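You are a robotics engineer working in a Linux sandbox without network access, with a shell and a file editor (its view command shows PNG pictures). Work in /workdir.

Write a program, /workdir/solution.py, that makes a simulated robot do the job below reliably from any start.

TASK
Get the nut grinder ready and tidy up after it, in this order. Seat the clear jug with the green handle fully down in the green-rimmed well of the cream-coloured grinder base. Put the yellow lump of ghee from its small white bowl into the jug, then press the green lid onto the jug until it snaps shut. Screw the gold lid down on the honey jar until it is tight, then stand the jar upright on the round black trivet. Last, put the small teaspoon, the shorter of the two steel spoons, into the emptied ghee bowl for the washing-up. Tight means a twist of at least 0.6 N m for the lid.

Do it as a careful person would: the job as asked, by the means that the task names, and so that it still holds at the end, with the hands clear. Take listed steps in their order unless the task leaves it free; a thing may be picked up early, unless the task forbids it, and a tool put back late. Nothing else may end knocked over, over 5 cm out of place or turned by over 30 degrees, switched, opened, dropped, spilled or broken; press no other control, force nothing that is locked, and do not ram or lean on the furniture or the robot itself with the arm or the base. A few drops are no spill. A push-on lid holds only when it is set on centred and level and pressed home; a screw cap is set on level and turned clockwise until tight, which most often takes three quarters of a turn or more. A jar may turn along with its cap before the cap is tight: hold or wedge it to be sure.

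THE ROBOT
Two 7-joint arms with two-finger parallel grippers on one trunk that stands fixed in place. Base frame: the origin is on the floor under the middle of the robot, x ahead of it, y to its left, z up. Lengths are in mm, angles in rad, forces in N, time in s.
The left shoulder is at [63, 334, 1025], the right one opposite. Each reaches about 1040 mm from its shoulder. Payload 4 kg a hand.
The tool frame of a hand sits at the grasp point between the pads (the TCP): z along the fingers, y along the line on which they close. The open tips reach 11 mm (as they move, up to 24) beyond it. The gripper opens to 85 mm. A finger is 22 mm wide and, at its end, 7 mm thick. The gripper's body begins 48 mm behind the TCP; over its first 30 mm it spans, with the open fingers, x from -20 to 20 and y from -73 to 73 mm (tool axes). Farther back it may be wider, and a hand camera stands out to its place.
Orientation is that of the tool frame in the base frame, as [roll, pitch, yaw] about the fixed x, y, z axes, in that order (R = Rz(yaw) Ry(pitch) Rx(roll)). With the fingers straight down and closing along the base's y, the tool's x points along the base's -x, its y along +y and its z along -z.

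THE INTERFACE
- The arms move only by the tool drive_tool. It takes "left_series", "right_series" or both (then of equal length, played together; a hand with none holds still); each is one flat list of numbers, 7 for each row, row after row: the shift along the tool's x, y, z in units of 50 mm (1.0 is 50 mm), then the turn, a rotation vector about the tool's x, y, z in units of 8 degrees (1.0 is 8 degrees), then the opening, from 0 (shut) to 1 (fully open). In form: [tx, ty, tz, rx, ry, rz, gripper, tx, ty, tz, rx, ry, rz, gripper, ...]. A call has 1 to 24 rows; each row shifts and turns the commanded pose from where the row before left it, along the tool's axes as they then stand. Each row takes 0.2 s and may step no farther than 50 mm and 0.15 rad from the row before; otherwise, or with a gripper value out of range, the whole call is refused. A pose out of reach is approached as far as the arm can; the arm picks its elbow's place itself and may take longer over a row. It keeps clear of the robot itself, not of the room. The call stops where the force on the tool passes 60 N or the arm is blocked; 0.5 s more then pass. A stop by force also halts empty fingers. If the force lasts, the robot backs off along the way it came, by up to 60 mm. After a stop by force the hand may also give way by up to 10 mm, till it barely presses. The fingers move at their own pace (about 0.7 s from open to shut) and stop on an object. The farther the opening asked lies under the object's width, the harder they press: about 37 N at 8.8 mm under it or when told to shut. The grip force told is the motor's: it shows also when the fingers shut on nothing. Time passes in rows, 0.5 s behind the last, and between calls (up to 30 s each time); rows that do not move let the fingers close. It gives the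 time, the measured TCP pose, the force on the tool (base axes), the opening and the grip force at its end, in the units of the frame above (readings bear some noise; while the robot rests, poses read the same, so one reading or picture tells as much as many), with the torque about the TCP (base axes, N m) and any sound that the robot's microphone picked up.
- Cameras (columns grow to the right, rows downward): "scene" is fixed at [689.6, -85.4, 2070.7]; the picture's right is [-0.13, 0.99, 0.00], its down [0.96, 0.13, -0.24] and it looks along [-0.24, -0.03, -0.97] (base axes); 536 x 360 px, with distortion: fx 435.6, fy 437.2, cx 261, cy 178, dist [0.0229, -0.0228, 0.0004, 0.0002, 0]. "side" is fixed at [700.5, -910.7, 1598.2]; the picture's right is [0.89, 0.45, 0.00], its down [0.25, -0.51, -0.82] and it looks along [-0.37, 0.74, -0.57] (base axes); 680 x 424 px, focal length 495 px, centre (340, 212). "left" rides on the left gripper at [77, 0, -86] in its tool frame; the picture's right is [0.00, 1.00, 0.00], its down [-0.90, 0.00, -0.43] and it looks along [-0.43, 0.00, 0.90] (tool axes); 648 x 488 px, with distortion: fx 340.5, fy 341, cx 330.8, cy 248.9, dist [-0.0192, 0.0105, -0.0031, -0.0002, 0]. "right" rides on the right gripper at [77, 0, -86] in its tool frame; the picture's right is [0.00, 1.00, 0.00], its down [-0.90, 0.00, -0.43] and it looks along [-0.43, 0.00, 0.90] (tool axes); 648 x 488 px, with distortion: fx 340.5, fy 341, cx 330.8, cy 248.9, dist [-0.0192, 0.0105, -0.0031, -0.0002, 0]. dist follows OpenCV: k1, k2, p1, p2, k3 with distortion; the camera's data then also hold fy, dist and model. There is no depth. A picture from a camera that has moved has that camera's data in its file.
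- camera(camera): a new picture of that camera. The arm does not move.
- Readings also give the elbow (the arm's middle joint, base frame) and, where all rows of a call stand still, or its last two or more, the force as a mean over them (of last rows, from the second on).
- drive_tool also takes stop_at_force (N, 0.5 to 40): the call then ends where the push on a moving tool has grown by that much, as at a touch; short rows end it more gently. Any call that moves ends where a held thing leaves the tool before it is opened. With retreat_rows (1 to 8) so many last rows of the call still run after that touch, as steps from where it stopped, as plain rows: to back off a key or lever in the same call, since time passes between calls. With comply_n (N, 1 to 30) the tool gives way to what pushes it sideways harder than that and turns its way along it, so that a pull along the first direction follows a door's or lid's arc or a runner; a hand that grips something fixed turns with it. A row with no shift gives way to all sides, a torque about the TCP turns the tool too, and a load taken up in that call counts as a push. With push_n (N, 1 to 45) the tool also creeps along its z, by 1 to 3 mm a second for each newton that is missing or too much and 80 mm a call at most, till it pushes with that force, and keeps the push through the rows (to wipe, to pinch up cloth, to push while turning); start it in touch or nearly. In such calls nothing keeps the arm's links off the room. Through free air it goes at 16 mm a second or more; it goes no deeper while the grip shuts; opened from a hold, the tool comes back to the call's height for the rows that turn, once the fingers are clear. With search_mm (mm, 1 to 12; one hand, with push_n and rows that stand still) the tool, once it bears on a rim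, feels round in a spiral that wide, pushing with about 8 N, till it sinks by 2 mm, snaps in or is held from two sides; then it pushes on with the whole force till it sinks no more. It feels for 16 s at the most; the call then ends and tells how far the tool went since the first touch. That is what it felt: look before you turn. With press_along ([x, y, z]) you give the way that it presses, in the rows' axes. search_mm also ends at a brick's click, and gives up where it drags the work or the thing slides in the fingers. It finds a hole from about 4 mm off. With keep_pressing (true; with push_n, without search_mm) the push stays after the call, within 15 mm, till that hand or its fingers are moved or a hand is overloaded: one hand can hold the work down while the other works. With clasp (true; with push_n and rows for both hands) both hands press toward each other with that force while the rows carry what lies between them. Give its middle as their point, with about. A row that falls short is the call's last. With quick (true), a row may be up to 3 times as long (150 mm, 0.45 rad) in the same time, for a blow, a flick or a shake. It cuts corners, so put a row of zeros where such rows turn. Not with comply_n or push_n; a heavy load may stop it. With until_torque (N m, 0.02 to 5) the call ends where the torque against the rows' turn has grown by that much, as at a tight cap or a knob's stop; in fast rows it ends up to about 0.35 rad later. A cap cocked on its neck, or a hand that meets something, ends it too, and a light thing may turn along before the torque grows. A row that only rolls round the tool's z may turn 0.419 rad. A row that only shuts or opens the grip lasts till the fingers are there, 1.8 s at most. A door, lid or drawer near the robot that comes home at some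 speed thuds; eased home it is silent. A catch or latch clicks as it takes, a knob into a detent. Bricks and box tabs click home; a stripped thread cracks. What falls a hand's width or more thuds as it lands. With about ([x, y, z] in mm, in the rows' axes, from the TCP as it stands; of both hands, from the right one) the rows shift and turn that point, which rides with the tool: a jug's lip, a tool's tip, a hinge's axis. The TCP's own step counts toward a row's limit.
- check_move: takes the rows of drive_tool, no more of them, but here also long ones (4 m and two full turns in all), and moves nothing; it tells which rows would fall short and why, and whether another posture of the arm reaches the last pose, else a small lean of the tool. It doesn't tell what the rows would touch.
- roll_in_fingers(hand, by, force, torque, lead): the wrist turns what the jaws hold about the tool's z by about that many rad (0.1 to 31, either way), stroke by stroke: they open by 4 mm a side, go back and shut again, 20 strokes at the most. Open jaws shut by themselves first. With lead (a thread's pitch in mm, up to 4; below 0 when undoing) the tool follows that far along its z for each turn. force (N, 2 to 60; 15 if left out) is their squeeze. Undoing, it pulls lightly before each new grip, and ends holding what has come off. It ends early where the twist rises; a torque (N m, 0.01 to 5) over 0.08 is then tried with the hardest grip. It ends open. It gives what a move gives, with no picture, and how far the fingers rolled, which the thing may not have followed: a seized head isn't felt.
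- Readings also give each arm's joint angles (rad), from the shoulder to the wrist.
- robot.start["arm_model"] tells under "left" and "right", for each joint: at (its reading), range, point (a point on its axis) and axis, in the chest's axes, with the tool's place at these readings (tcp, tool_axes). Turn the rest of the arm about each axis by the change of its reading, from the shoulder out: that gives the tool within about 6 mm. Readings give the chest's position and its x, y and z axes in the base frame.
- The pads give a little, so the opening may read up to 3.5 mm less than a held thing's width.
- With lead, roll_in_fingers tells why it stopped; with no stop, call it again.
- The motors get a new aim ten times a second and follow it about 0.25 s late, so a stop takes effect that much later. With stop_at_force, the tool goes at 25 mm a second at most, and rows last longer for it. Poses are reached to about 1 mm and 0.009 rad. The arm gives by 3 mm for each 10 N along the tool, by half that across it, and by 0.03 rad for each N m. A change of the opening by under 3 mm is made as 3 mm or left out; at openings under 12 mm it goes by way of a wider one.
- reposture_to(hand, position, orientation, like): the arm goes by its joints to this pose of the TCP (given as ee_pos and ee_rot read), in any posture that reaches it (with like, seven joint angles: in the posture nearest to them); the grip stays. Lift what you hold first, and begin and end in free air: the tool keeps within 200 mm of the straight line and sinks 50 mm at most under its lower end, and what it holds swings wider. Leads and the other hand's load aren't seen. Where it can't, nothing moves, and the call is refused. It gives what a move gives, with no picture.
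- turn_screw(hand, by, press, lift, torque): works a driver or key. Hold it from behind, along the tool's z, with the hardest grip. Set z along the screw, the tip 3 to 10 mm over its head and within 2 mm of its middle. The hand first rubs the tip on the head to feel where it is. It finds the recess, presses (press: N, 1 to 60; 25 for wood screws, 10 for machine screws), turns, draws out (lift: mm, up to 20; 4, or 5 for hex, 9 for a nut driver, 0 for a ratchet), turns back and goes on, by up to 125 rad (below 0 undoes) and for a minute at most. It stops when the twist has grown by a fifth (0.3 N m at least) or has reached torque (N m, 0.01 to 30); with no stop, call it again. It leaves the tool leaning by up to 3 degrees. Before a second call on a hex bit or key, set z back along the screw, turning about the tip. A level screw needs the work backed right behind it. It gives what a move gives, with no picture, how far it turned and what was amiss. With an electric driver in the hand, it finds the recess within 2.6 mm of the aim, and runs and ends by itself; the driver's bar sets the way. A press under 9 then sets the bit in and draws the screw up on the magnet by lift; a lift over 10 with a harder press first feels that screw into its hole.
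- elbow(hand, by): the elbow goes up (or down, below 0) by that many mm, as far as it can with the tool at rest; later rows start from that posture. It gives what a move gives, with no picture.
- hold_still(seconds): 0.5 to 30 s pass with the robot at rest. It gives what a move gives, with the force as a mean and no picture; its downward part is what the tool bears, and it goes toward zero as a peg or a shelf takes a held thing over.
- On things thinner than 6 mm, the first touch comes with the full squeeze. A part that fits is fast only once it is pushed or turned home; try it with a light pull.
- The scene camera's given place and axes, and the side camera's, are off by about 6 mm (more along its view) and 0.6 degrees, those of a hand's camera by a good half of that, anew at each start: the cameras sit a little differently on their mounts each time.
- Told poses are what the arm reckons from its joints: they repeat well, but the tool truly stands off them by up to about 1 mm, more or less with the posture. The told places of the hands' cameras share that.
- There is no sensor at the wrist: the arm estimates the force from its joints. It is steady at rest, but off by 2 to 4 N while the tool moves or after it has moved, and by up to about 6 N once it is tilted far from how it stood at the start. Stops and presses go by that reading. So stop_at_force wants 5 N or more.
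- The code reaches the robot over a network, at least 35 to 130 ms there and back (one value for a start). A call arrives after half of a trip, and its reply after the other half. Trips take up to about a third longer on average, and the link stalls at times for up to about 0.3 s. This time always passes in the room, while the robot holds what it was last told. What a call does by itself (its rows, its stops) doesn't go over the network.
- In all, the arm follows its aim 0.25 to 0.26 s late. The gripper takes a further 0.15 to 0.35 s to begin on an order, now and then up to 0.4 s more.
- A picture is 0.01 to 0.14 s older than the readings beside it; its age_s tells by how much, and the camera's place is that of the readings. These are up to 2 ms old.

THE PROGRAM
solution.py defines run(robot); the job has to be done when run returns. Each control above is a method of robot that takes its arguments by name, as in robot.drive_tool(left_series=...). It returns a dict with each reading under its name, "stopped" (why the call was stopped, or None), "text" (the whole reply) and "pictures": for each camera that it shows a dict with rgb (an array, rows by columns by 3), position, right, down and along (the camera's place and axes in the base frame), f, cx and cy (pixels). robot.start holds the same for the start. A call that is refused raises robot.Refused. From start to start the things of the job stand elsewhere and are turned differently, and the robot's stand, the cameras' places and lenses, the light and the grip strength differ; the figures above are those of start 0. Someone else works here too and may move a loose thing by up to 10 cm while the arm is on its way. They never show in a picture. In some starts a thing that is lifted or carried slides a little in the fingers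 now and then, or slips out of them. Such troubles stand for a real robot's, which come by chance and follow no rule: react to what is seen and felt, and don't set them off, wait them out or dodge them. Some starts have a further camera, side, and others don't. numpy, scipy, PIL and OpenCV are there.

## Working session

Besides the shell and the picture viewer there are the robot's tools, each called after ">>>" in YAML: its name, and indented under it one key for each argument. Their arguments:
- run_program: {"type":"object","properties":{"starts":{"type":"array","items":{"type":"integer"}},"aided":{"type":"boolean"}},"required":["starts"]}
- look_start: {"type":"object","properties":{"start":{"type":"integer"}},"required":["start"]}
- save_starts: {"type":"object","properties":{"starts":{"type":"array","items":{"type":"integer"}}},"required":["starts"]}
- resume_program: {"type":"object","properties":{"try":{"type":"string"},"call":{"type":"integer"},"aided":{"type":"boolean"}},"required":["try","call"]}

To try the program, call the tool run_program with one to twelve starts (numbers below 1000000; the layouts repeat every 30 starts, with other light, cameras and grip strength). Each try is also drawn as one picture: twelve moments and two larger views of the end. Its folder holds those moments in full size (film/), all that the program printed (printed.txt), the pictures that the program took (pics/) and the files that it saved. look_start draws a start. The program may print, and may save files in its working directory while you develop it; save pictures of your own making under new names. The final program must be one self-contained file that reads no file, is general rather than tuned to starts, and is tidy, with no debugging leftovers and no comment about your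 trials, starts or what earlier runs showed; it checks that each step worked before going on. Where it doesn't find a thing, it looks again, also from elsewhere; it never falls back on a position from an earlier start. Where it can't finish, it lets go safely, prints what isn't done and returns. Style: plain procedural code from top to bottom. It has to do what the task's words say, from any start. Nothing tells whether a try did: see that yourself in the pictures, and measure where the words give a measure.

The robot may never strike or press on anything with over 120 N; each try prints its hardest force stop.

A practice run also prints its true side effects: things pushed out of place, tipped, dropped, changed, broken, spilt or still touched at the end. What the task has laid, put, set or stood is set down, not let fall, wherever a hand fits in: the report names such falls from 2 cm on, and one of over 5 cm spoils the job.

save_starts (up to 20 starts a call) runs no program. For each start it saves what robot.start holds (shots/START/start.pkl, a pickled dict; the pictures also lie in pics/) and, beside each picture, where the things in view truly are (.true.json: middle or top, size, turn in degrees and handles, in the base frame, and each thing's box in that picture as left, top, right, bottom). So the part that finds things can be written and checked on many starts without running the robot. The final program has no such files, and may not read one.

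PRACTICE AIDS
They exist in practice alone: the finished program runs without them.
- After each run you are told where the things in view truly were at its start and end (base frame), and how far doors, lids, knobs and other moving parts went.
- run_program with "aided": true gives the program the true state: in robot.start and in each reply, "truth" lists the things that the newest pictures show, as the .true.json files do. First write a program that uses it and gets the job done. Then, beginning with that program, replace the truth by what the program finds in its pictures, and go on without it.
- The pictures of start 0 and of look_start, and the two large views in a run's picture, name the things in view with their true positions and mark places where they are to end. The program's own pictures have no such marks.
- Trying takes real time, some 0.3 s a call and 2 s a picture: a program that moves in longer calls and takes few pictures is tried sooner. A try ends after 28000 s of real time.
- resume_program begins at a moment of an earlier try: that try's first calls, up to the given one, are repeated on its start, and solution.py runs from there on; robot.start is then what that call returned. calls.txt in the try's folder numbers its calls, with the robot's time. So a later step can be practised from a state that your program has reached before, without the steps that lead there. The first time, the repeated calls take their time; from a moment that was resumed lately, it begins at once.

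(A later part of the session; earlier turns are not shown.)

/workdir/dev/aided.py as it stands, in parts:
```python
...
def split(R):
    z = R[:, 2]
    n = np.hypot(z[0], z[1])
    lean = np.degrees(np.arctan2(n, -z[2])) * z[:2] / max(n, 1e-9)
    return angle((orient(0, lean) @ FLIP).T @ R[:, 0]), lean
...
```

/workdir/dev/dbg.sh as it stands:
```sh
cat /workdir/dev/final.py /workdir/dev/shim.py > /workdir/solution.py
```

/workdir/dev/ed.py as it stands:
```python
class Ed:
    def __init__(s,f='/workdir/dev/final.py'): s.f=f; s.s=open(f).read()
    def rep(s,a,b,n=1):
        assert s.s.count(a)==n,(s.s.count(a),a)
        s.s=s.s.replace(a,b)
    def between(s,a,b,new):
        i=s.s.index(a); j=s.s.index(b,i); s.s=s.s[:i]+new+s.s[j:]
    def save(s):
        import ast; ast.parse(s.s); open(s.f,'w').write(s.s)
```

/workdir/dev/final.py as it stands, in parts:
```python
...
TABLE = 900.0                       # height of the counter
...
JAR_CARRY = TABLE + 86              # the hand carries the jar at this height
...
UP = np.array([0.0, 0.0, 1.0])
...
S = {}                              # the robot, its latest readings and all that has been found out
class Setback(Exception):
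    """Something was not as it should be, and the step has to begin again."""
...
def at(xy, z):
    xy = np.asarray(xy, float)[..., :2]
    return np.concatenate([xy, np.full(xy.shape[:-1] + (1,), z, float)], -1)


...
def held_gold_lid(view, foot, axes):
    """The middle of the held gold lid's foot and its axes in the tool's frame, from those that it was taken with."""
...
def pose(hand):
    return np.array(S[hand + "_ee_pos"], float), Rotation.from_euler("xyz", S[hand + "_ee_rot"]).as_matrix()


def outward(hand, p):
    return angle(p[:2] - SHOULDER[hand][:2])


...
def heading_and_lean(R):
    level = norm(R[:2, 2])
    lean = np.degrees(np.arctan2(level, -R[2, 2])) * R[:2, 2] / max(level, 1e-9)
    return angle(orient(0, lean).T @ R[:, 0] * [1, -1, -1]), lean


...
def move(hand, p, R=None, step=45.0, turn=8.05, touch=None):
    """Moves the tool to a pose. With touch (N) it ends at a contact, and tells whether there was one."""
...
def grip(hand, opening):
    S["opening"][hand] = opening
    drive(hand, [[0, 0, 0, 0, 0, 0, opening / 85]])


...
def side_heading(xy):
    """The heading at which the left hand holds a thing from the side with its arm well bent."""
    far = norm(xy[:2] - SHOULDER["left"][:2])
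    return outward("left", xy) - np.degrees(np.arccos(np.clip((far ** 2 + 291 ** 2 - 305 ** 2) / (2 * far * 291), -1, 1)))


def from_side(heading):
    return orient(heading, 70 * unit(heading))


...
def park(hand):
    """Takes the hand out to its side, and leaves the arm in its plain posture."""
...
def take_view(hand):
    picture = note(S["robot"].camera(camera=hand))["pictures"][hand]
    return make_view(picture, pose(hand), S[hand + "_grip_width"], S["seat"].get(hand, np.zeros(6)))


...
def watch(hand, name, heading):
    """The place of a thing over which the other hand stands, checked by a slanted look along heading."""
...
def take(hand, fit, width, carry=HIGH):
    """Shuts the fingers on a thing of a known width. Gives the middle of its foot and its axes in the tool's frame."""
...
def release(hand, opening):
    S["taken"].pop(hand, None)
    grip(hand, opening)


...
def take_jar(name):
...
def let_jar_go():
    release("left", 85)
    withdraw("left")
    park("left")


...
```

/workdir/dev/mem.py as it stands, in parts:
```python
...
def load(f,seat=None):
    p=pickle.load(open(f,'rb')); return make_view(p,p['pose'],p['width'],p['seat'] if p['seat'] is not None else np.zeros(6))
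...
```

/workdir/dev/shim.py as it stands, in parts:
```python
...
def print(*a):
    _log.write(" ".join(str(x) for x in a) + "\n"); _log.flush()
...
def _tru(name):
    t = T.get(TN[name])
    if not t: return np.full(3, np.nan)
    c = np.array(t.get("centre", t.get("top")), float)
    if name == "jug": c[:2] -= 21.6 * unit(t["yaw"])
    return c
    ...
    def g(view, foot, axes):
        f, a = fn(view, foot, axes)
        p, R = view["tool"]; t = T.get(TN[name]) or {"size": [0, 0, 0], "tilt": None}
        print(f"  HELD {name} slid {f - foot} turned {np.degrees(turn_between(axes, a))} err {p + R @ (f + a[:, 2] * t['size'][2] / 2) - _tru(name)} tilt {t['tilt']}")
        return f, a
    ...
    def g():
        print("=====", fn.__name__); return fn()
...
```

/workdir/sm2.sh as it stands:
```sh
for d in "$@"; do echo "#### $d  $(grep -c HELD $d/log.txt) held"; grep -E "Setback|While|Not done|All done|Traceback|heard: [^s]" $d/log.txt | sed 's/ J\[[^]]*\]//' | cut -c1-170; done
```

View /tmp/g.png

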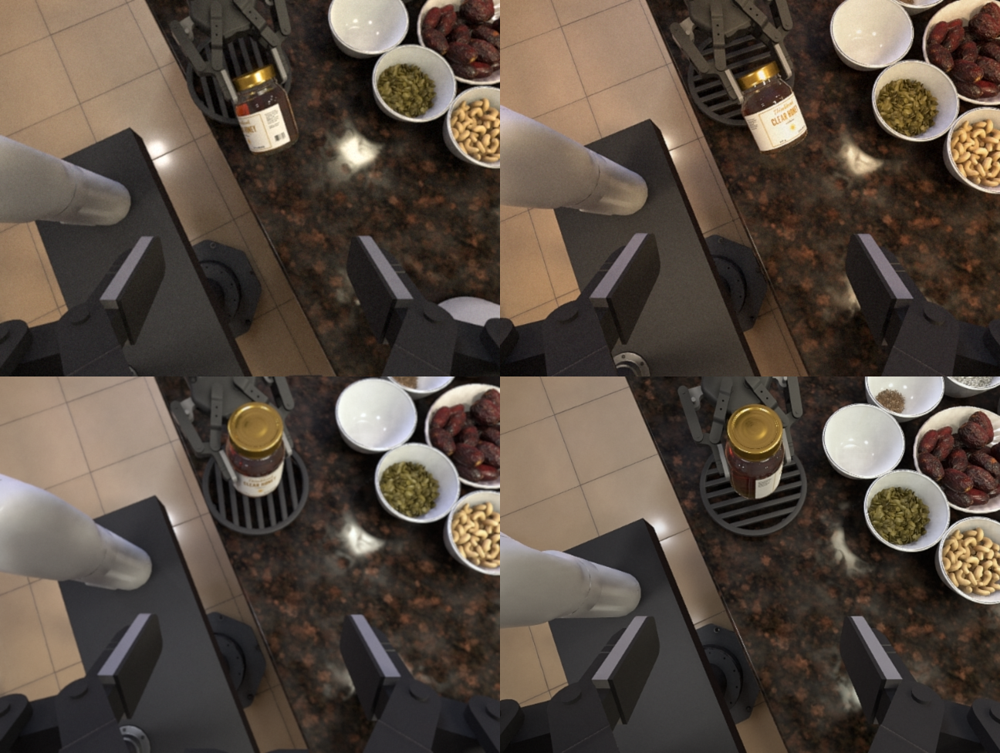

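```bash
cd /workdir/dev && cp final.py final_v3.py && cat > ed5.py <<'E'
from ed import Ed
e=Ed()
e.rep('''    # With the lid too far up between them, the fingertips would land on the jar's shoulder.
    if agreeing < 200 or not 6 < (foot - p) @ R[:, 2] < 40:
''','''    if agreeing < 200 or norm(foot - p) > 70:
''')
e.rep('''        foot, axes = held(take_view(hand), *grasp)
''','''        foot, axes = held(take_view(hand), *grasp)
        if foot[2] < grasp[0][2] - 15:
            raise Setback("it has slid so far up that the fingertips are in its way")
''')
e.rep('''            take("left", jar, (64, 72), JAR_CARRY)
            return jar
''','''            return jar, take("left", jar, (64, 72), JAR_CARRY)
''')
e.between('def carry_jar(', 'def let_jar_go(', '''def move_jar(p, R, **options):
    """Moves with the jar. If it slides down through the fingers it has come to stand, and is let go at once."""
    try:
        touched = move("left", p, R, **options)
        if S["left_grip_width"] > 64 and S["left_finger_force"] > 10:
            return touched
    except Slipped:
        pass
    release("left", 85)
    raise Setback("the jar slid out of the fingers")


def carry_jar(xy, lid=None):
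    """Lifts the jar a little and takes it over a place, in short stages so that it is not dragged if it slips.

    Given how its lid sat in the fingers, it also sees how far the jar has sunk in them, and lifts it the more.
    """
    p, R = S["aim"]["left"]
    heading = heading_and_lean(R)[0]
    swing = min(side_heading(xy) - heading, 0)
    count = 1 + int(max(norm(xy - p[:2]) / 25, -swing / 8))
    for share in np.arange(count + 1) / count:
        sunk = 0 if lid is None else (R @ (lid[0] - held_gold_lid(take_view("left"), *lid)[0]))[2]
        R = from_side(heading + share * swing)
        move_jar(at(p[:2] + share * (xy - p[:2]), JAR_CARRY + np.clip(sunk, 0, 25)), R, step=9, turn=4)


def set_jar_down(foot):
    p, R = S["aim"]["left"]
    p = at(p, TABLE + foot + 47)
    if not move_jar(p - 22 * UP, R, step=2, touch=6) or pose("left")[0][2] > p[2] + 30:
        raise Setback("the jar does not come to stand where it should")


''')
e.rep('''    jar = take_jar("gold lid" if capped else "honey")
''','''    jar, _ = take_jar("gold lid" if capped else "honey")
''')
e.rep('''        move("left", at(spot, JAR_CARRY), from_side(side_heading(spot)), turn=4)
''','''        move_jar(at(spot, JAR_CARRY), from_side(side_heading(spot)), turn=4)
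''')
e.rep('''    take_jar("gold lid")
    park("right")
    carry_jar(trivet)
    trivet = watch("right", "trivet", outward("right", trivet))
    park("right")
    carry_jar(trivet)
''','''    _, grasp = take_jar("gold lid")
    park("right")
    carry_jar(trivet, grasp)
    trivet = watch("right", "trivet", outward("right", trivet))
    park("right")
    carry_jar(trivet, grasp)
''')
e.save()
E
python3 ed5.py && sh dbg.sh; grep -n "stand_jar" -A3 /workdir/runs/032_start143/log.txt | head -5 | cut -c1-100
```

```text
238:===== stand_jar
239-403.4 l n11 [322.3, 105.1, 1172.5] F[-0.7, -1.2, 0.9] w85.2 f0.1 tw-0.23 J[-0.0, -0.2, -0.5, 1.7
240-  FIT look #51 gold lid [353.8  78.6] foot 87 turn 0 score 1.34 err [-0.2 -0.4]
241-404.7 l n2 [268.8, 150.9, 1172.6] F[2.2, -1.7, -0.1] w85.2 f0.0 tw-0.17 J[0.0, -0.4, -0.4, 1.8, 
--
```

>>> run_program:
  starts: [126,142,143,144]
  aided: true

```text
start 126: the program ran to its end; ended at 601 s after 340 calls; force stops 0; side effects: none; picture: runs/033_start126/film.png
truly, at the start (base frame, mm): grinder jug middle [520.0, -328.0, 955.0], turned 90.0 degrees; grinder well top [430.0, -140.0, 973.0], turned 90.0 degrees; ghee lump middle [534.0, 335.0, 919.0]; honey jar middle [433.0, 23.0, 948.0], turned 31.0 degrees; trivet middle [352.0, 317.0, 909.0], turned -2.0 degrees; teaspoon middle [580.0, -180.0, 907.0], turned 90.0 degrees; ghee bowl middle [535.0, 335.0, 925.0], turned 90.0 degrees; nut grinder plug middle [337.0, -330.0, 978.0], turned 90.0 degrees; nut grinder middle [443.0, -140.0, 944.0], turned 90.0 degrees; nut grinder cord middle [372.0, -278.0, 910.0]; lid middle [410.0, 160.0, 907.0], turned 90.0 degrees; pulse key middle [519.0, -140.0, 931.0], slid to -0.0 (shut 0.0, open 2.0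); pumpkin seed bowl middle [540.0, 219.0, 925.0], turned 90.0 degrees; grinder beater middle [520.0, -348.0, 916.0], turned to 0.0 degrees (shut 0.0, open 360.0); cashew bowl middle [596.0, 118.0, 925.0], turned 90.0 degrees; date middle [624.0, 229.0, 947.0], turned 87.0 degrees
truly, at the end (base frame, mm): grinder jug middle [411.0, -134.0, 1029.0], turned 165.0 degrees; grinder well top [430.0, -140.0, 973.0], turned 90.0 degrees; ghee lump middle [436.0, -117.0, 1003.0]; honey jar middle [352.0, 315.0, 966.0], turned 21.0 degrees; trivet middle [352.0, 317.0, 909.0], turned -2.0 degrees; teaspoon middle [564.0, 373.0, 943.0], turned -129.0 degrees; ghee bowl middle [536.0, 339.0, 925.0], turned 86.0 degrees; lid middle [352.0, 315.0, 1011.0], turned 75.0 degrees; nut grinder plug middle [337.0, -330.0, 978.0], turned 90.0 degrees; side plate middle [430.0, -550.0, 910.0], turned 90.0 degrees; nut grinder cord middle [372.0, -278.0, 910.0]; grinder lid middle [432.0, -140.0, 1093.0], turned 86.0 degrees; wooden spatula middle [590.0, 545.0, 906.0], turned 178.0 degrees; cardamom bowl middle [636.0, 392.0, 925.0], turned 90.0 degrees; pumpkin seed bowl middle [540.0, 219.0, 925.0], turned 90.0 degrees; date middle [607.0, 263.0, 941.0], turned 90.0 degrees
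truly, parts that move: pulse key slides from 0 (shut) to 2 (open) mm: -0 at the start, -0 to -0 on the way, -0 at the end; grinder beater turns from 0 (shut) to 360 (open) degrees: 0 at the start, -2.3 to 0.6 on the way, -2.3 at the end; kitchen scale tare button slides from 0 (shut) to 2 (open) mm: -0 at the start, -0 to -0 on the way, -0 at the end

start 142: the program ran to its end; ended at 662 s after 353 calls; force stops 0; side effects: none; picture: runs/033_start142/film.png
truly, at the start (base frame, mm): grinder jug middle [522.0, -351.0, 955.0], turned 89.0 degrees; grinder well top [430.0, -140.0, 973.0], turned 90.0 degrees; ghee lump middle [534.0, 335.0, 919.0]; honey jar middle [302.0, 120.0, 948.0], turned -8.0 degrees; trivet middle [352.0, 330.0, 909.0], turned 179.0 degrees; teaspoon middle [580.0, -180.0, 907.0], turned 90.0 degrees; ghee bowl middle [535.0, 335.0, 925.0], turned 90.0 degrees; nut grinder middle [443.0, -140.0, 944.0], turned 90.0 degrees; nut grinder plug middle [337.0, -330.0, 978.0], turned 90.0 degrees; lid middle [410.0, 160.0, 907.0], turned 90.0 degrees; nut grinder cord middle [372.0, -278.0, 910.0]; pulse key middle [519.0, -140.0, 931.0], slid to -0.0 (shut 0.0, open 2.0); pumpkin seed bowl middle [540.0, 219.0, 925.0], turned 90.0 degrees; cashew bowl middle [596.0, 118.0, 925.0], turned 90.0 degrees; grinder lid middle [570.0, -20.0, 918.0], turned 90.0 degrees; date middle [624.0, 229.0, 947.0], turned 87.0 degrees
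truly, at the end (base frame, mm): grinder jug middle [408.0, -134.0, 1029.0], turned 165.0 degrees; grinder well top [430.0, -140.0, 973.0], turned 90.0 degrees; ghee lump middle [435.0, -119.0, 1003.0]; honey jar middle [355.0, 329.0, 966.0], turned -8.0 degrees; trivet middle [352.0, 330.0, 909.0], turned 179.0 degrees; teaspoon middle [570.0, 369.0, 944.0], turned -134.0 degrees; ghee bowl middle [536.0, 338.0, 925.0], turned 81.0 degrees; lid middle [355.0, 329.0, 1011.0], turned 65.0 degrees; nut grinder plug middle [337.0, -330.0, 978.0], turned 90.0 degrees; side plate middle [430.0, -550.0, 910.0], turned 90.0 degrees; nut grinder cord middle [372.0, -278.0, 910.0]; grinder lid middle [429.0, -140.0, 1093.0], turned 86.0 degrees; wooden spatula middle [590.0, 545.0, 906.0], turned 178.0 degrees; cardamom bowl middle [636.0, 392.0, 925.0], turned 91.0 degrees; pumpkin seed bowl middle [540.0, 219.0, 925.0], turned 90.0 degrees; date middle [607.0, 263.0, 941.0], turned 90.0 degrees
truly, parts that move: pulse key slides from 0 (shut) to 2 (open) mm: -0 at the start, -0 to -0 on the way, -0 at the end; grinder beater turns from 0 (shut) to 360 (open) degrees: 0 at the start, -2.2 to 0 on the way, -2.1 at the end; kitchen scale tare button slides from 0 (shut) to 2 (open) mm: -0 at the start, -0 to -0 on the way, -0 at the end

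start 143: the program ran to its end; ended at 638 s after 355 calls; force stops 0; side effects: none; picture: runs/033_start143/film.png
truly, at the start (base frame, mm): grinder jug middle [570.0, -328.0, 955.0], turned 90.0 degrees; grinder well top [480.0, -140.0, 973.0], turned 90.0 degrees; ghee lump middle [584.0, 335.0, 919.0]; honey jar middle [354.0, 78.0, 948.0], turned -70.0 degrees; trivet middle [382.0, 304.0, 909.0], turned 76.0 degrees; teaspoon middle [630.0, -180.0, 907.0], turned 90.0 degrees; ghee bowl middle [585.0, 335.0, 925.0], turned 90.0 degrees; lid middle [460.0, 160.0, 907.0], turned 90.0 degrees; side plate middle [480.0, -550.0, 910.0], turned 90.0 degrees; nut grinder plug middle [387.0, -330.0, 978.0], turned 90.0 degrees; pumpkin seed bowl middle [590.0, 219.0, 925.0], turned 90.0 degrees; nut grinder middle [493.0, -140.0, 944.0], turned 90.0 degrees; cashew bowl middle [646.0, 118.0, 925.0], turned 90.0 degrees; grinder lid middle [620.0, -20.0, 918.0], turned 90.0 degrees; pulse key middle [569.0, -140.0, 931.0], slid to -0.0 (shut 0.0, open 2.0); date middle [674.0, 229.0, 947.0], turned 87.0 degrees
truly, at the end (base frame, mm): grinder jug middle [458.0, -135.0, 1029.0], turned 167.0 degrees; grinder well top [480.0, -140.0, 973.0], turned 90.0 degrees; ghee lump middle [483.0, -118.0, 1003.0]; honey jar middle [382.0, 303.0, 966.0], turned -76.0 degrees; trivet middle [382.0, 304.0, 909.0], turned 76.0 degrees; teaspoon middle [616.0, 369.0, 943.0], turned -133.0 degrees; ghee bowl middle [586.0, 337.0, 925.0], turned 85.0 degrees; lid middle [382.0, 303.0, 1011.0], turned 75.0 degrees; nut grinder plug middle [387.0, -330.0, 978.0], turned 90.0 degrees; side plate middle [480.0, -550.0, 910.0], turned 90.0 degrees;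 nut grinder cord middle [422.0, -278.0, 910.0]; grinder lid middle [479.0, -140.0, 1093.0], turned 87.0 degrees; wooden spatula middle [640.0, 545.0, 906.0], turned 178.0 degrees; nut grinder middle [493.0, -140.0, 944.0], turned 90.0 degrees; pumpkin seed bowl middle [590.0, 219.0, 925.0], turned 90.0 degrees; cardamom bowl middle [686.0, 392.0, 925.0], turned 90.0 degrees
truly, parts that move: pulse key slides from 0 (shut) to 2 (open) mm: -0 at the start, -0 to -0 on the way, -0 at the end; grinder beater turns from 0 (shut) to 360 (open) degrees: 0 at the start, 0 to 0.4 on the way, 0.4 at the end; kitchen scale tare button slides from 0 (shut) to 2 (open) mm: -0 at the start, -0 to -0 on the way, -0 at the end

start 144: the program ran to its end; ended at 608 s after 343 calls; force stops 0; side effects: none; picture: runs/033_start144/film.png
truly, at the start (base frame, mm): grinder jug middle [520.0, -328.0, 955.0], turned 90.0 degrees; grinder well top [430.0, -140.0, 973.0], turned 90.0 degrees; ghee lump middle [534.0, 335.0, 919.0]; honey jar middle [422.0, 6.0, 948.0], turned -119.0 degrees; trivet middle [353.0, 327.0, 909.0], turned -178.0 degrees; teaspoon middle [580.0, -180.0, 907.0], turned 90.0 degrees; ghee bowl middle [535.0, 335.0, 925.0], turned 90.0 degrees; nut grinder middle [443.0, -140.0, 944.0], turned 90.0 degrees; nut grinder plug middle [337.0, -330.0, 978.0], turned 90.0 degrees; pulse key middle [519.0, -140.0, 931.0], slid to -0.0 (shut 0.0, open 2.0); nut grinder cord middle [372.0, -278.0, 910.0]; lid middle [410.0, 160.0, 907.0], turned 90.0 degrees; pumpkin seed bowl middle [540.0, 219.0, 925.0], turned 90.0 degrees; grinder lid middle [570.0, -20.0, 918.0], turned 90.0 degrees; grinder beater middle [520.0, -348.0, 916.0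], turned to 0.0 degrees (shut 0.0, open 360.0); cashew bowl middle [596.0, 118.0, 925.0], turned 90.0 degrees
truly, at the end (base frame, mm): grinder jug middle [410.0, -134.0, 1029.0], turned 165.0 degrees; ghee lump middle [451.0, -112.0, 1000.0]; honey jar middle [354.0, 325.0, 966.0], turned -129.0 degrees; trivet middle [353.0, 327.0, 909.0], turned -178.0 degrees; teaspoon middle [567.0, 371.0, 944.0], turned -132.0 degrees; ghee bowl middle [536.0, 337.0, 925.0], turned 84.0 degrees; lid middle [354.0, 325.0, 1011.0], turned 69.0 degrees; nut grinder plug middle [337.0, -330.0, 978.0], turned 90.0 degrees; side plate middle [430.0, -550.0, 910.0], turned 90.0 degrees; nut grinder cord middle [372.0, -278.0, 910.0]; grinder lid middle [430.0, -140.0, 1093.0], turned 84.0 degrees; wooden spatula middle [590.0, 545.0, 906.0], turned 178.0 degrees; cardamom bowl middle [636.0, 392.0, 925.0], turned 90.0 degrees; pumpkin seed bowl middle [540.0, 219.0, 925.0], turned 90.0 degrees; date middle [607.0, 263.0, 941.0], turned 90.0 degrees; date middle [629.0, 297.0, 937.0], turned 35.0 degrees
truly, parts that move: pulse key slides from 0 (shut) to 2 (open) mm: -0 at the start, -0 to -0 on the way, -0 at the end; grinder beater turns from 0 (shut) to 360 (open) degrees: 0 at the start, -0.5 to 0.1 on the way, -0.5 at the end
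```

```bash
cd /workdir; sh sm2.sh runs/033_*; grep -h "HELD gold" runs/033_*/log.txt | cut -c17- | awk 'NR%3==0'
```

```text
#### runs/033_start126  16 held
All done.
#### runs/033_start142  15 held
Setback while trying to seat the jug in the grinder's well: the jug is no longer where it was
All done.
#### runs/033_start143  16 held
Setback while trying to put the teaspoon into the ghee bowl: the teaspoon is no longer where it was
All done.
#### runs/033_start144  16 held
All done.
slid [-2.  -1.1  0.1] turned [-0.1 -0.3 -0.2] err [ 0.  -0.  -0.8] tilt 0
slid [-2.  -1.   0.2] turned [ 0.  -0.3  0.1] err [-0.5  0.5 -0. ] tilt 0
slid [-2.1 -1.1  0.4] turned [0.1 0.  0.3] err [-0.2  0.7 -0.4] tilt 0
slid [-1.9 -1.   0.4] turned [ 0.2 -0.   0.4] err [ 0.1 -0.4 -0.4] tilt 0
slid [-1.   0.   0.5] turned [-1.3  1.   0. ] err [-0.1  0.6 -0.9] tilt 0
slid [-0.7 -0.   0.8] turned [ 0.1 -0.4  0.3] err [-0.6  0.1  0.6] tilt 0
slid [-0.6 -0.3  0.5] turned [ 0.1 -0.5  0.3] err [-0.2  0.2  0.4] tilt 0
slid [-0.8 -0.1  0.6] turned [ 0.1 -0.6  0.3] err [ 0.  -0.2  0.7] tilt 0
slid [-1.  -0.   0.5] turned [ 0.1 -0.6  0.4] err [-0.4 -0.   0.7] tilt 0
slid [-1.2 -0.5  0.4] turned [-0.1  0.2 -0.2] err [-0.4 -0.2 -0.2] tilt 0
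slid [-1.  -1.1  0.3] turned [0.  0.  0.1] err [-0.  -0.9  0.7] tilt 0
slid [-1.  -0.6  0.5] turned [-0.  -0.2 -0. ] err [-0.1 -0.6  0.3] tilt 0
slid [-0.8 -0.5  0. ] turned [ 0.1 -0.3  0.3] err [-0.5 -0.9  1. ] tilt 0
slid [-0.1  0.  -7.8] turned [ 1.5  1.5 -0. ] err [-0.2  0.5  0.6] tilt 1
slid [-2.1 -0.4  0.7] turned [-0.  -0.7 -0.1] err [ 0.8 -1.2 -0.8] tilt 0
slid [-1.6 -0.2  0.7] turned [ 0.  -0.1  0.1] err [ 0.8 -1.4 -0. ] tilt 0
slid [-1.6 -0.2  0.8] turned [ 0.1 -0.4  0.3] err [ 0.9 -1.1 -0.6] tilt 0
slid [-1.4 -0.5  0.8] turned [ 0.1 -0.1  0.4] err [ 1.1 -1.6 -0.2] tilt 0
```

```bash
cd /workdir/dev && python3 - <<'E'
import re
L=open('/workdir/runs/033_start143/log.txt').read().split('\n')
i=L.index('===== stand_jar'); print(L[i-3][:80],L[i-2][:80],L[i-1][:80],L[i+1][:80],sep='\n')
t=float(L[i+1].split()[0])
print([l for l in open('/workdir/runs/033_start143/calls.txt') if t-14<float(l.split()[1])<t+1])
E
cat > x4.py <<'E'

# scratch: mimic slips of the jar
_move_jar = move_jar
PLAN = [("stage", 1), ("stage", 3), ("dist", 85), ("dist", 30)]
CNT = {"k": 0}
def move_jar(p, R, **o):
    CNT["k"] += 1
    if PLAN:
        kind, v = PLAN[0]
        d = norm(pose("left")[0][:2] - _tru("trivet")[:2])
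        if (kind == "stage" and CNT["k"] == v + 1) or (kind == "dist" and d < v and CNT["k"] > 1):
            PLAN.pop(0)
            print("Setback MIMIC", kind, v, d)
            grip("left", 72); grip("left", 0)
    return _move_jar(p, R, **o)
_take_jar = take_jar
def take_jar(n):
    CNT["k"] = 0
    return _take_jar(n)
_survey = survey
def survey():
    _survey()
    S["tall"]["jug"] = (_tru("jug")[:2], 68, 212)
STEPS = STEPS[4:5]
E
cat final.py shim.py x4.py > ../solution.py
```

```text
386.9 l n16 [350.2, 460.1, 1199.1] F[-0.6, -2.7, -2.4] w85.2 f0.1 tw-0.22 J[-1.0
391.5 l n18 [611.9, 587.2, 1196.0] F[-4.9, 0.3, -0.5] w85.2 f0.1 tw0.09 J[-0.4, 
  POSTURE left [-0.49, 0.026, -0.066, 1.339, -0.002, 1.777, 0.005]
402.8 l n11 [321.5, 106.6, 1172.5] F[-0.1, -0.9, 0.6] w85.2 f0.0 tw-0.17 J[0.0, 
['238 391.5 s drive_tool\n', '239 399.3 s reposture_to\n', '240 402.8 s drive_tool\n', '241 402.9 s camera\n']
```

>>> resume_program:
  try: "033_start143"
  call: 239
  aided: true

```text
start 143: the program ran to its end; ended at 905 s after 313 calls; force stops 0; side effects: honey jar tipped; picture: runs/034_start143/film.png
truly, at the start (base frame, mm): grinder jug middle [570.0, -328.0, 955.0], turned 90.0 degrees; grinder well top [480.0, -140.0, 973.0], turned 90.0 degrees; ghee lump middle [584.0, 335.0, 919.0]; honey jar middle [354.0, 78.0, 948.0], turned -70.0 degrees; trivet middle [382.0, 304.0, 909.0], turned 76.0 degrees; teaspoon middle [630.0, -180.0, 907.0], turned 90.0 degrees; ghee bowl middle [585.0, 335.0, 925.0], turned 90.0 degrees; lid middle [460.0, 160.0, 907.0], turned 90.0 degrees; side plate middle [480.0, -550.0, 910.0], turned 90.0 degrees; nut grinder plug middle [387.0, -330.0, 978.0], turned 90.0 degrees; pumpkin seed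 bowl middle [590.0, 219.0, 925.0], turned 90.0 degrees; nut grinder middle [493.0, -140.0, 944.0], turned 90.0 degrees; cashew bowl middle [646.0, 118.0, 925.0], turned 90.0 degrees; grinder lid middle [620.0, -20.0, 918.0], turned 90.0 degrees; pulse key middle [569.0, -140.0, 931.0], slid to -0.0 (shut 0.0, open 2.0); date middle [674.0, 229.0, 947.0], turned 87.0 degrees
truly, at the end (base frame, mm): grinder jug middle [458.0, -135.0, 1029.0], turned 167.0 degrees; grinder well top [480.0, -140.0, 973.0], turned 90.0 degrees; ghee lump middle [483.0, -118.0, 1003.0]; honey jar middle [341.0, 3.0, 935.0], turned -10.0 degrees; trivet middle [382.0, 304.0, 909.0], turned 76.0 degrees; teaspoon middle [630.0, -180.0, 907.0], turned 90.0 degrees; ghee bowl middle [585.0, 335.0, 925.0], turned 90.0 degrees; nut grinder plug middle [387.0, -330.0, 978.0], turned 90.0 degrees; side plate middle [480.0, -550.0, 910.0], turned 90.0 degrees; nut grinder cord middle [422.0, -278.0, 910.0]; grinder lid middle [479.0, -140.0, 1093.0], turned 87.0 degrees; wooden spatula middle [640.0, 545.0, 906.0], turned 178.0 degrees; nut grinder middle [493.0, -140.0, 944.0], turned 90.0 degrees; pumpkin seed bowl middle [590.0, 219.0, 925.0], turned 90.0 degrees; cardamom bowl middle [686.0, 392.0, 925.0], turned 90.0 degrees; date middle [657.0, 263.0, 941.0], turned 90.0 degrees
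truly, parts that move: pulse key slides from 0 (shut) to 2 (open) mm: -0 at the start, -0 to -0 on the way, -0 at the end; grinder beater turns from 0 (shut) to 360 (open) degrees: 0 at the start, 0 to 0.4 on the way, 0.4 at the end
```

```bash
cd /workdir && f(){ sed 's/ J\[[^]]*\]//' | cut -c1-140; }; sh sm2.sh runs/034_*; grep -A9 MIMIC runs/034_*/log.txt | f
```

```text
#### runs/034_start143  2 held
Setback MIMIC stage 1 228.37445128560245
Setback while trying to stand the jar on the trivet: the jar slid out of the fingers
Setback while trying to stand the jar on the trivet: the gold lid is not to be seen
Setback while trying to stand the jar on the trivet: the gold lid is not to be seen
Setback while trying to stand the jar on the trivet: the gold lid is not to be seen
Setback while trying to stand the jar on the trivet: the gold lid is not to be seen
Setback while trying to stand the jar on the trivet: the gold lid is not to be seen
Setback while trying to stand the jar on the trivet: the gold lid is not to be seen
Setback while trying to stand the jar on the trivet: the gold lid is not to be seen
Not done: stand the jar on the trivet
Setback MIMIC stage 1 228.37445128560245
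505.2 l n1 [352.9, 77.7, 987.4] F[2.0, -1.4, -0.5] w72.8 f0.1 tw-0.06 
506.8 l n1 [352.9, 77.7, 987.4] F[2.0, -1.4, -0.6] w0.0 f29.6 tw-0.06 
507.9 l n3 [355.8, 100.2, 986.8] F[1.4, -3.2, 0.1] w0.0 f29.9 tw-0.06 
509.7 l n1 [355.6, 100.0, 986.8] F[1.5, -3.1, 0.0] w85.2 f0.0 tw-0.05 
Setback while trying to stand the jar on the trivet: the jar slid out of the fingers
510.9 l n3 [358.0, 157.0, 1008.1] F[2.4, -1.4, -0.4] w85.2 f0.2 tw-0.01 
512.3 l n4 [356.7, 156.0, 1165.0] F[2.4, -2.1, -2.2] w85.2 f0.0 tw0.04 
516.1 l n16 [350.2, 459.2, 1200.9] F[-1.3, -2.4, -3.2] w85.2 f0.1 tw-0.29 
520.6 l n18 [612.5, 584.8, 1199.8] F[-3.9, 1.4, 1.2] w85.2 f0.2 tw0.07 
```

```bash
cd /workdir && ls runs/034_start143/film | tr '\n' ' '; grep -B8 -m1 MIMIC runs/034_start143/log.txt | sed 's/ J\[[^]]*\]//' | cut -c1-140; grep -n -E " (50[0-9]|51[01])\.[0-9] s" runs/034_start143/calls.txt; ls runs/034_start143/*carry* ; python3 - <<'E'
import pickle,glob,numpy as np
from PIL import Image
fs=sorted(glob.glob('runs/034_start143/0*.pkl'))
k=[i for i,f in enumerate(fs) if 'carry' in f][-1]
ims=[pickle.load(open(f,'rb'))['rgb'] for f in (fs[k],fs[k+1])]
Image.fromarray(np.hstack(ims)).resize((1000,377)).save('/tmp/g.png')
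E
```

```text
00_0s.png 01_41s.png 02_72s.png 03_112s.png 04_146s.png 05_214s.png 06_281s.png 07_391s.png 08_492s.png 09_685s.png 10_803s.png 11_905s.png 494.5 l n8 [352.9, 77.0, 946.3] F[2.1, -0.7, -0.3] w85.2 f0.1 tw-0.02 
  FIT close #23 gold lid [353.7  77.9] foot 87 turn 0 score 1.47 err [-0.3 -0.1]
496.5 l n1 [353.2, 77.4, 946.5] F[1.8, 0.3, -0.4] w67.2 f38.9 tw-0.07 
499.7 r n13 [349.8, -461.6, 1201.4] F[-1.0, -0.6, -0.8] w85.2 f0.2 tw-0.16 
  POSTURE right [-0.346, 0.023, 0.077, 1.342, 0.002, 1.778, 0.005]
  HELD gold lid slid [-1.1 -0.2  0.1] turned [ 0.1 -0.1  0.2] err [ 0.6  0.3 -0.1] tilt 0
503.9 l n5 [352.8, 77.5, 987.5] F[1.8, -1.4, -6.9] w67.2 f38.8 tw-0.00 
  HELD gold lid slid [-1.2 -0.   0.2] turned [-0.1  0.3 -0.2] err [-0.1 -0.1 -0.1] tilt 1
Setback MIMIC stage 1 228.37445128560245
294:294 502.1 s reposture_to
295:295 502.2 s camera
296:296 503.9 s drive_tool
297:297 503.9 s camera
298:298 505.2 s drive_tool
299:299 506.8 s drive_tool
300:300 507.9 s drive_tool
301:301 509.7 s drive_tool
302:302 510.9 s drive_tool
runs/034_start143/024_carry_jar.pkl
runs/034_start143/025_carry_jar.pkl
```

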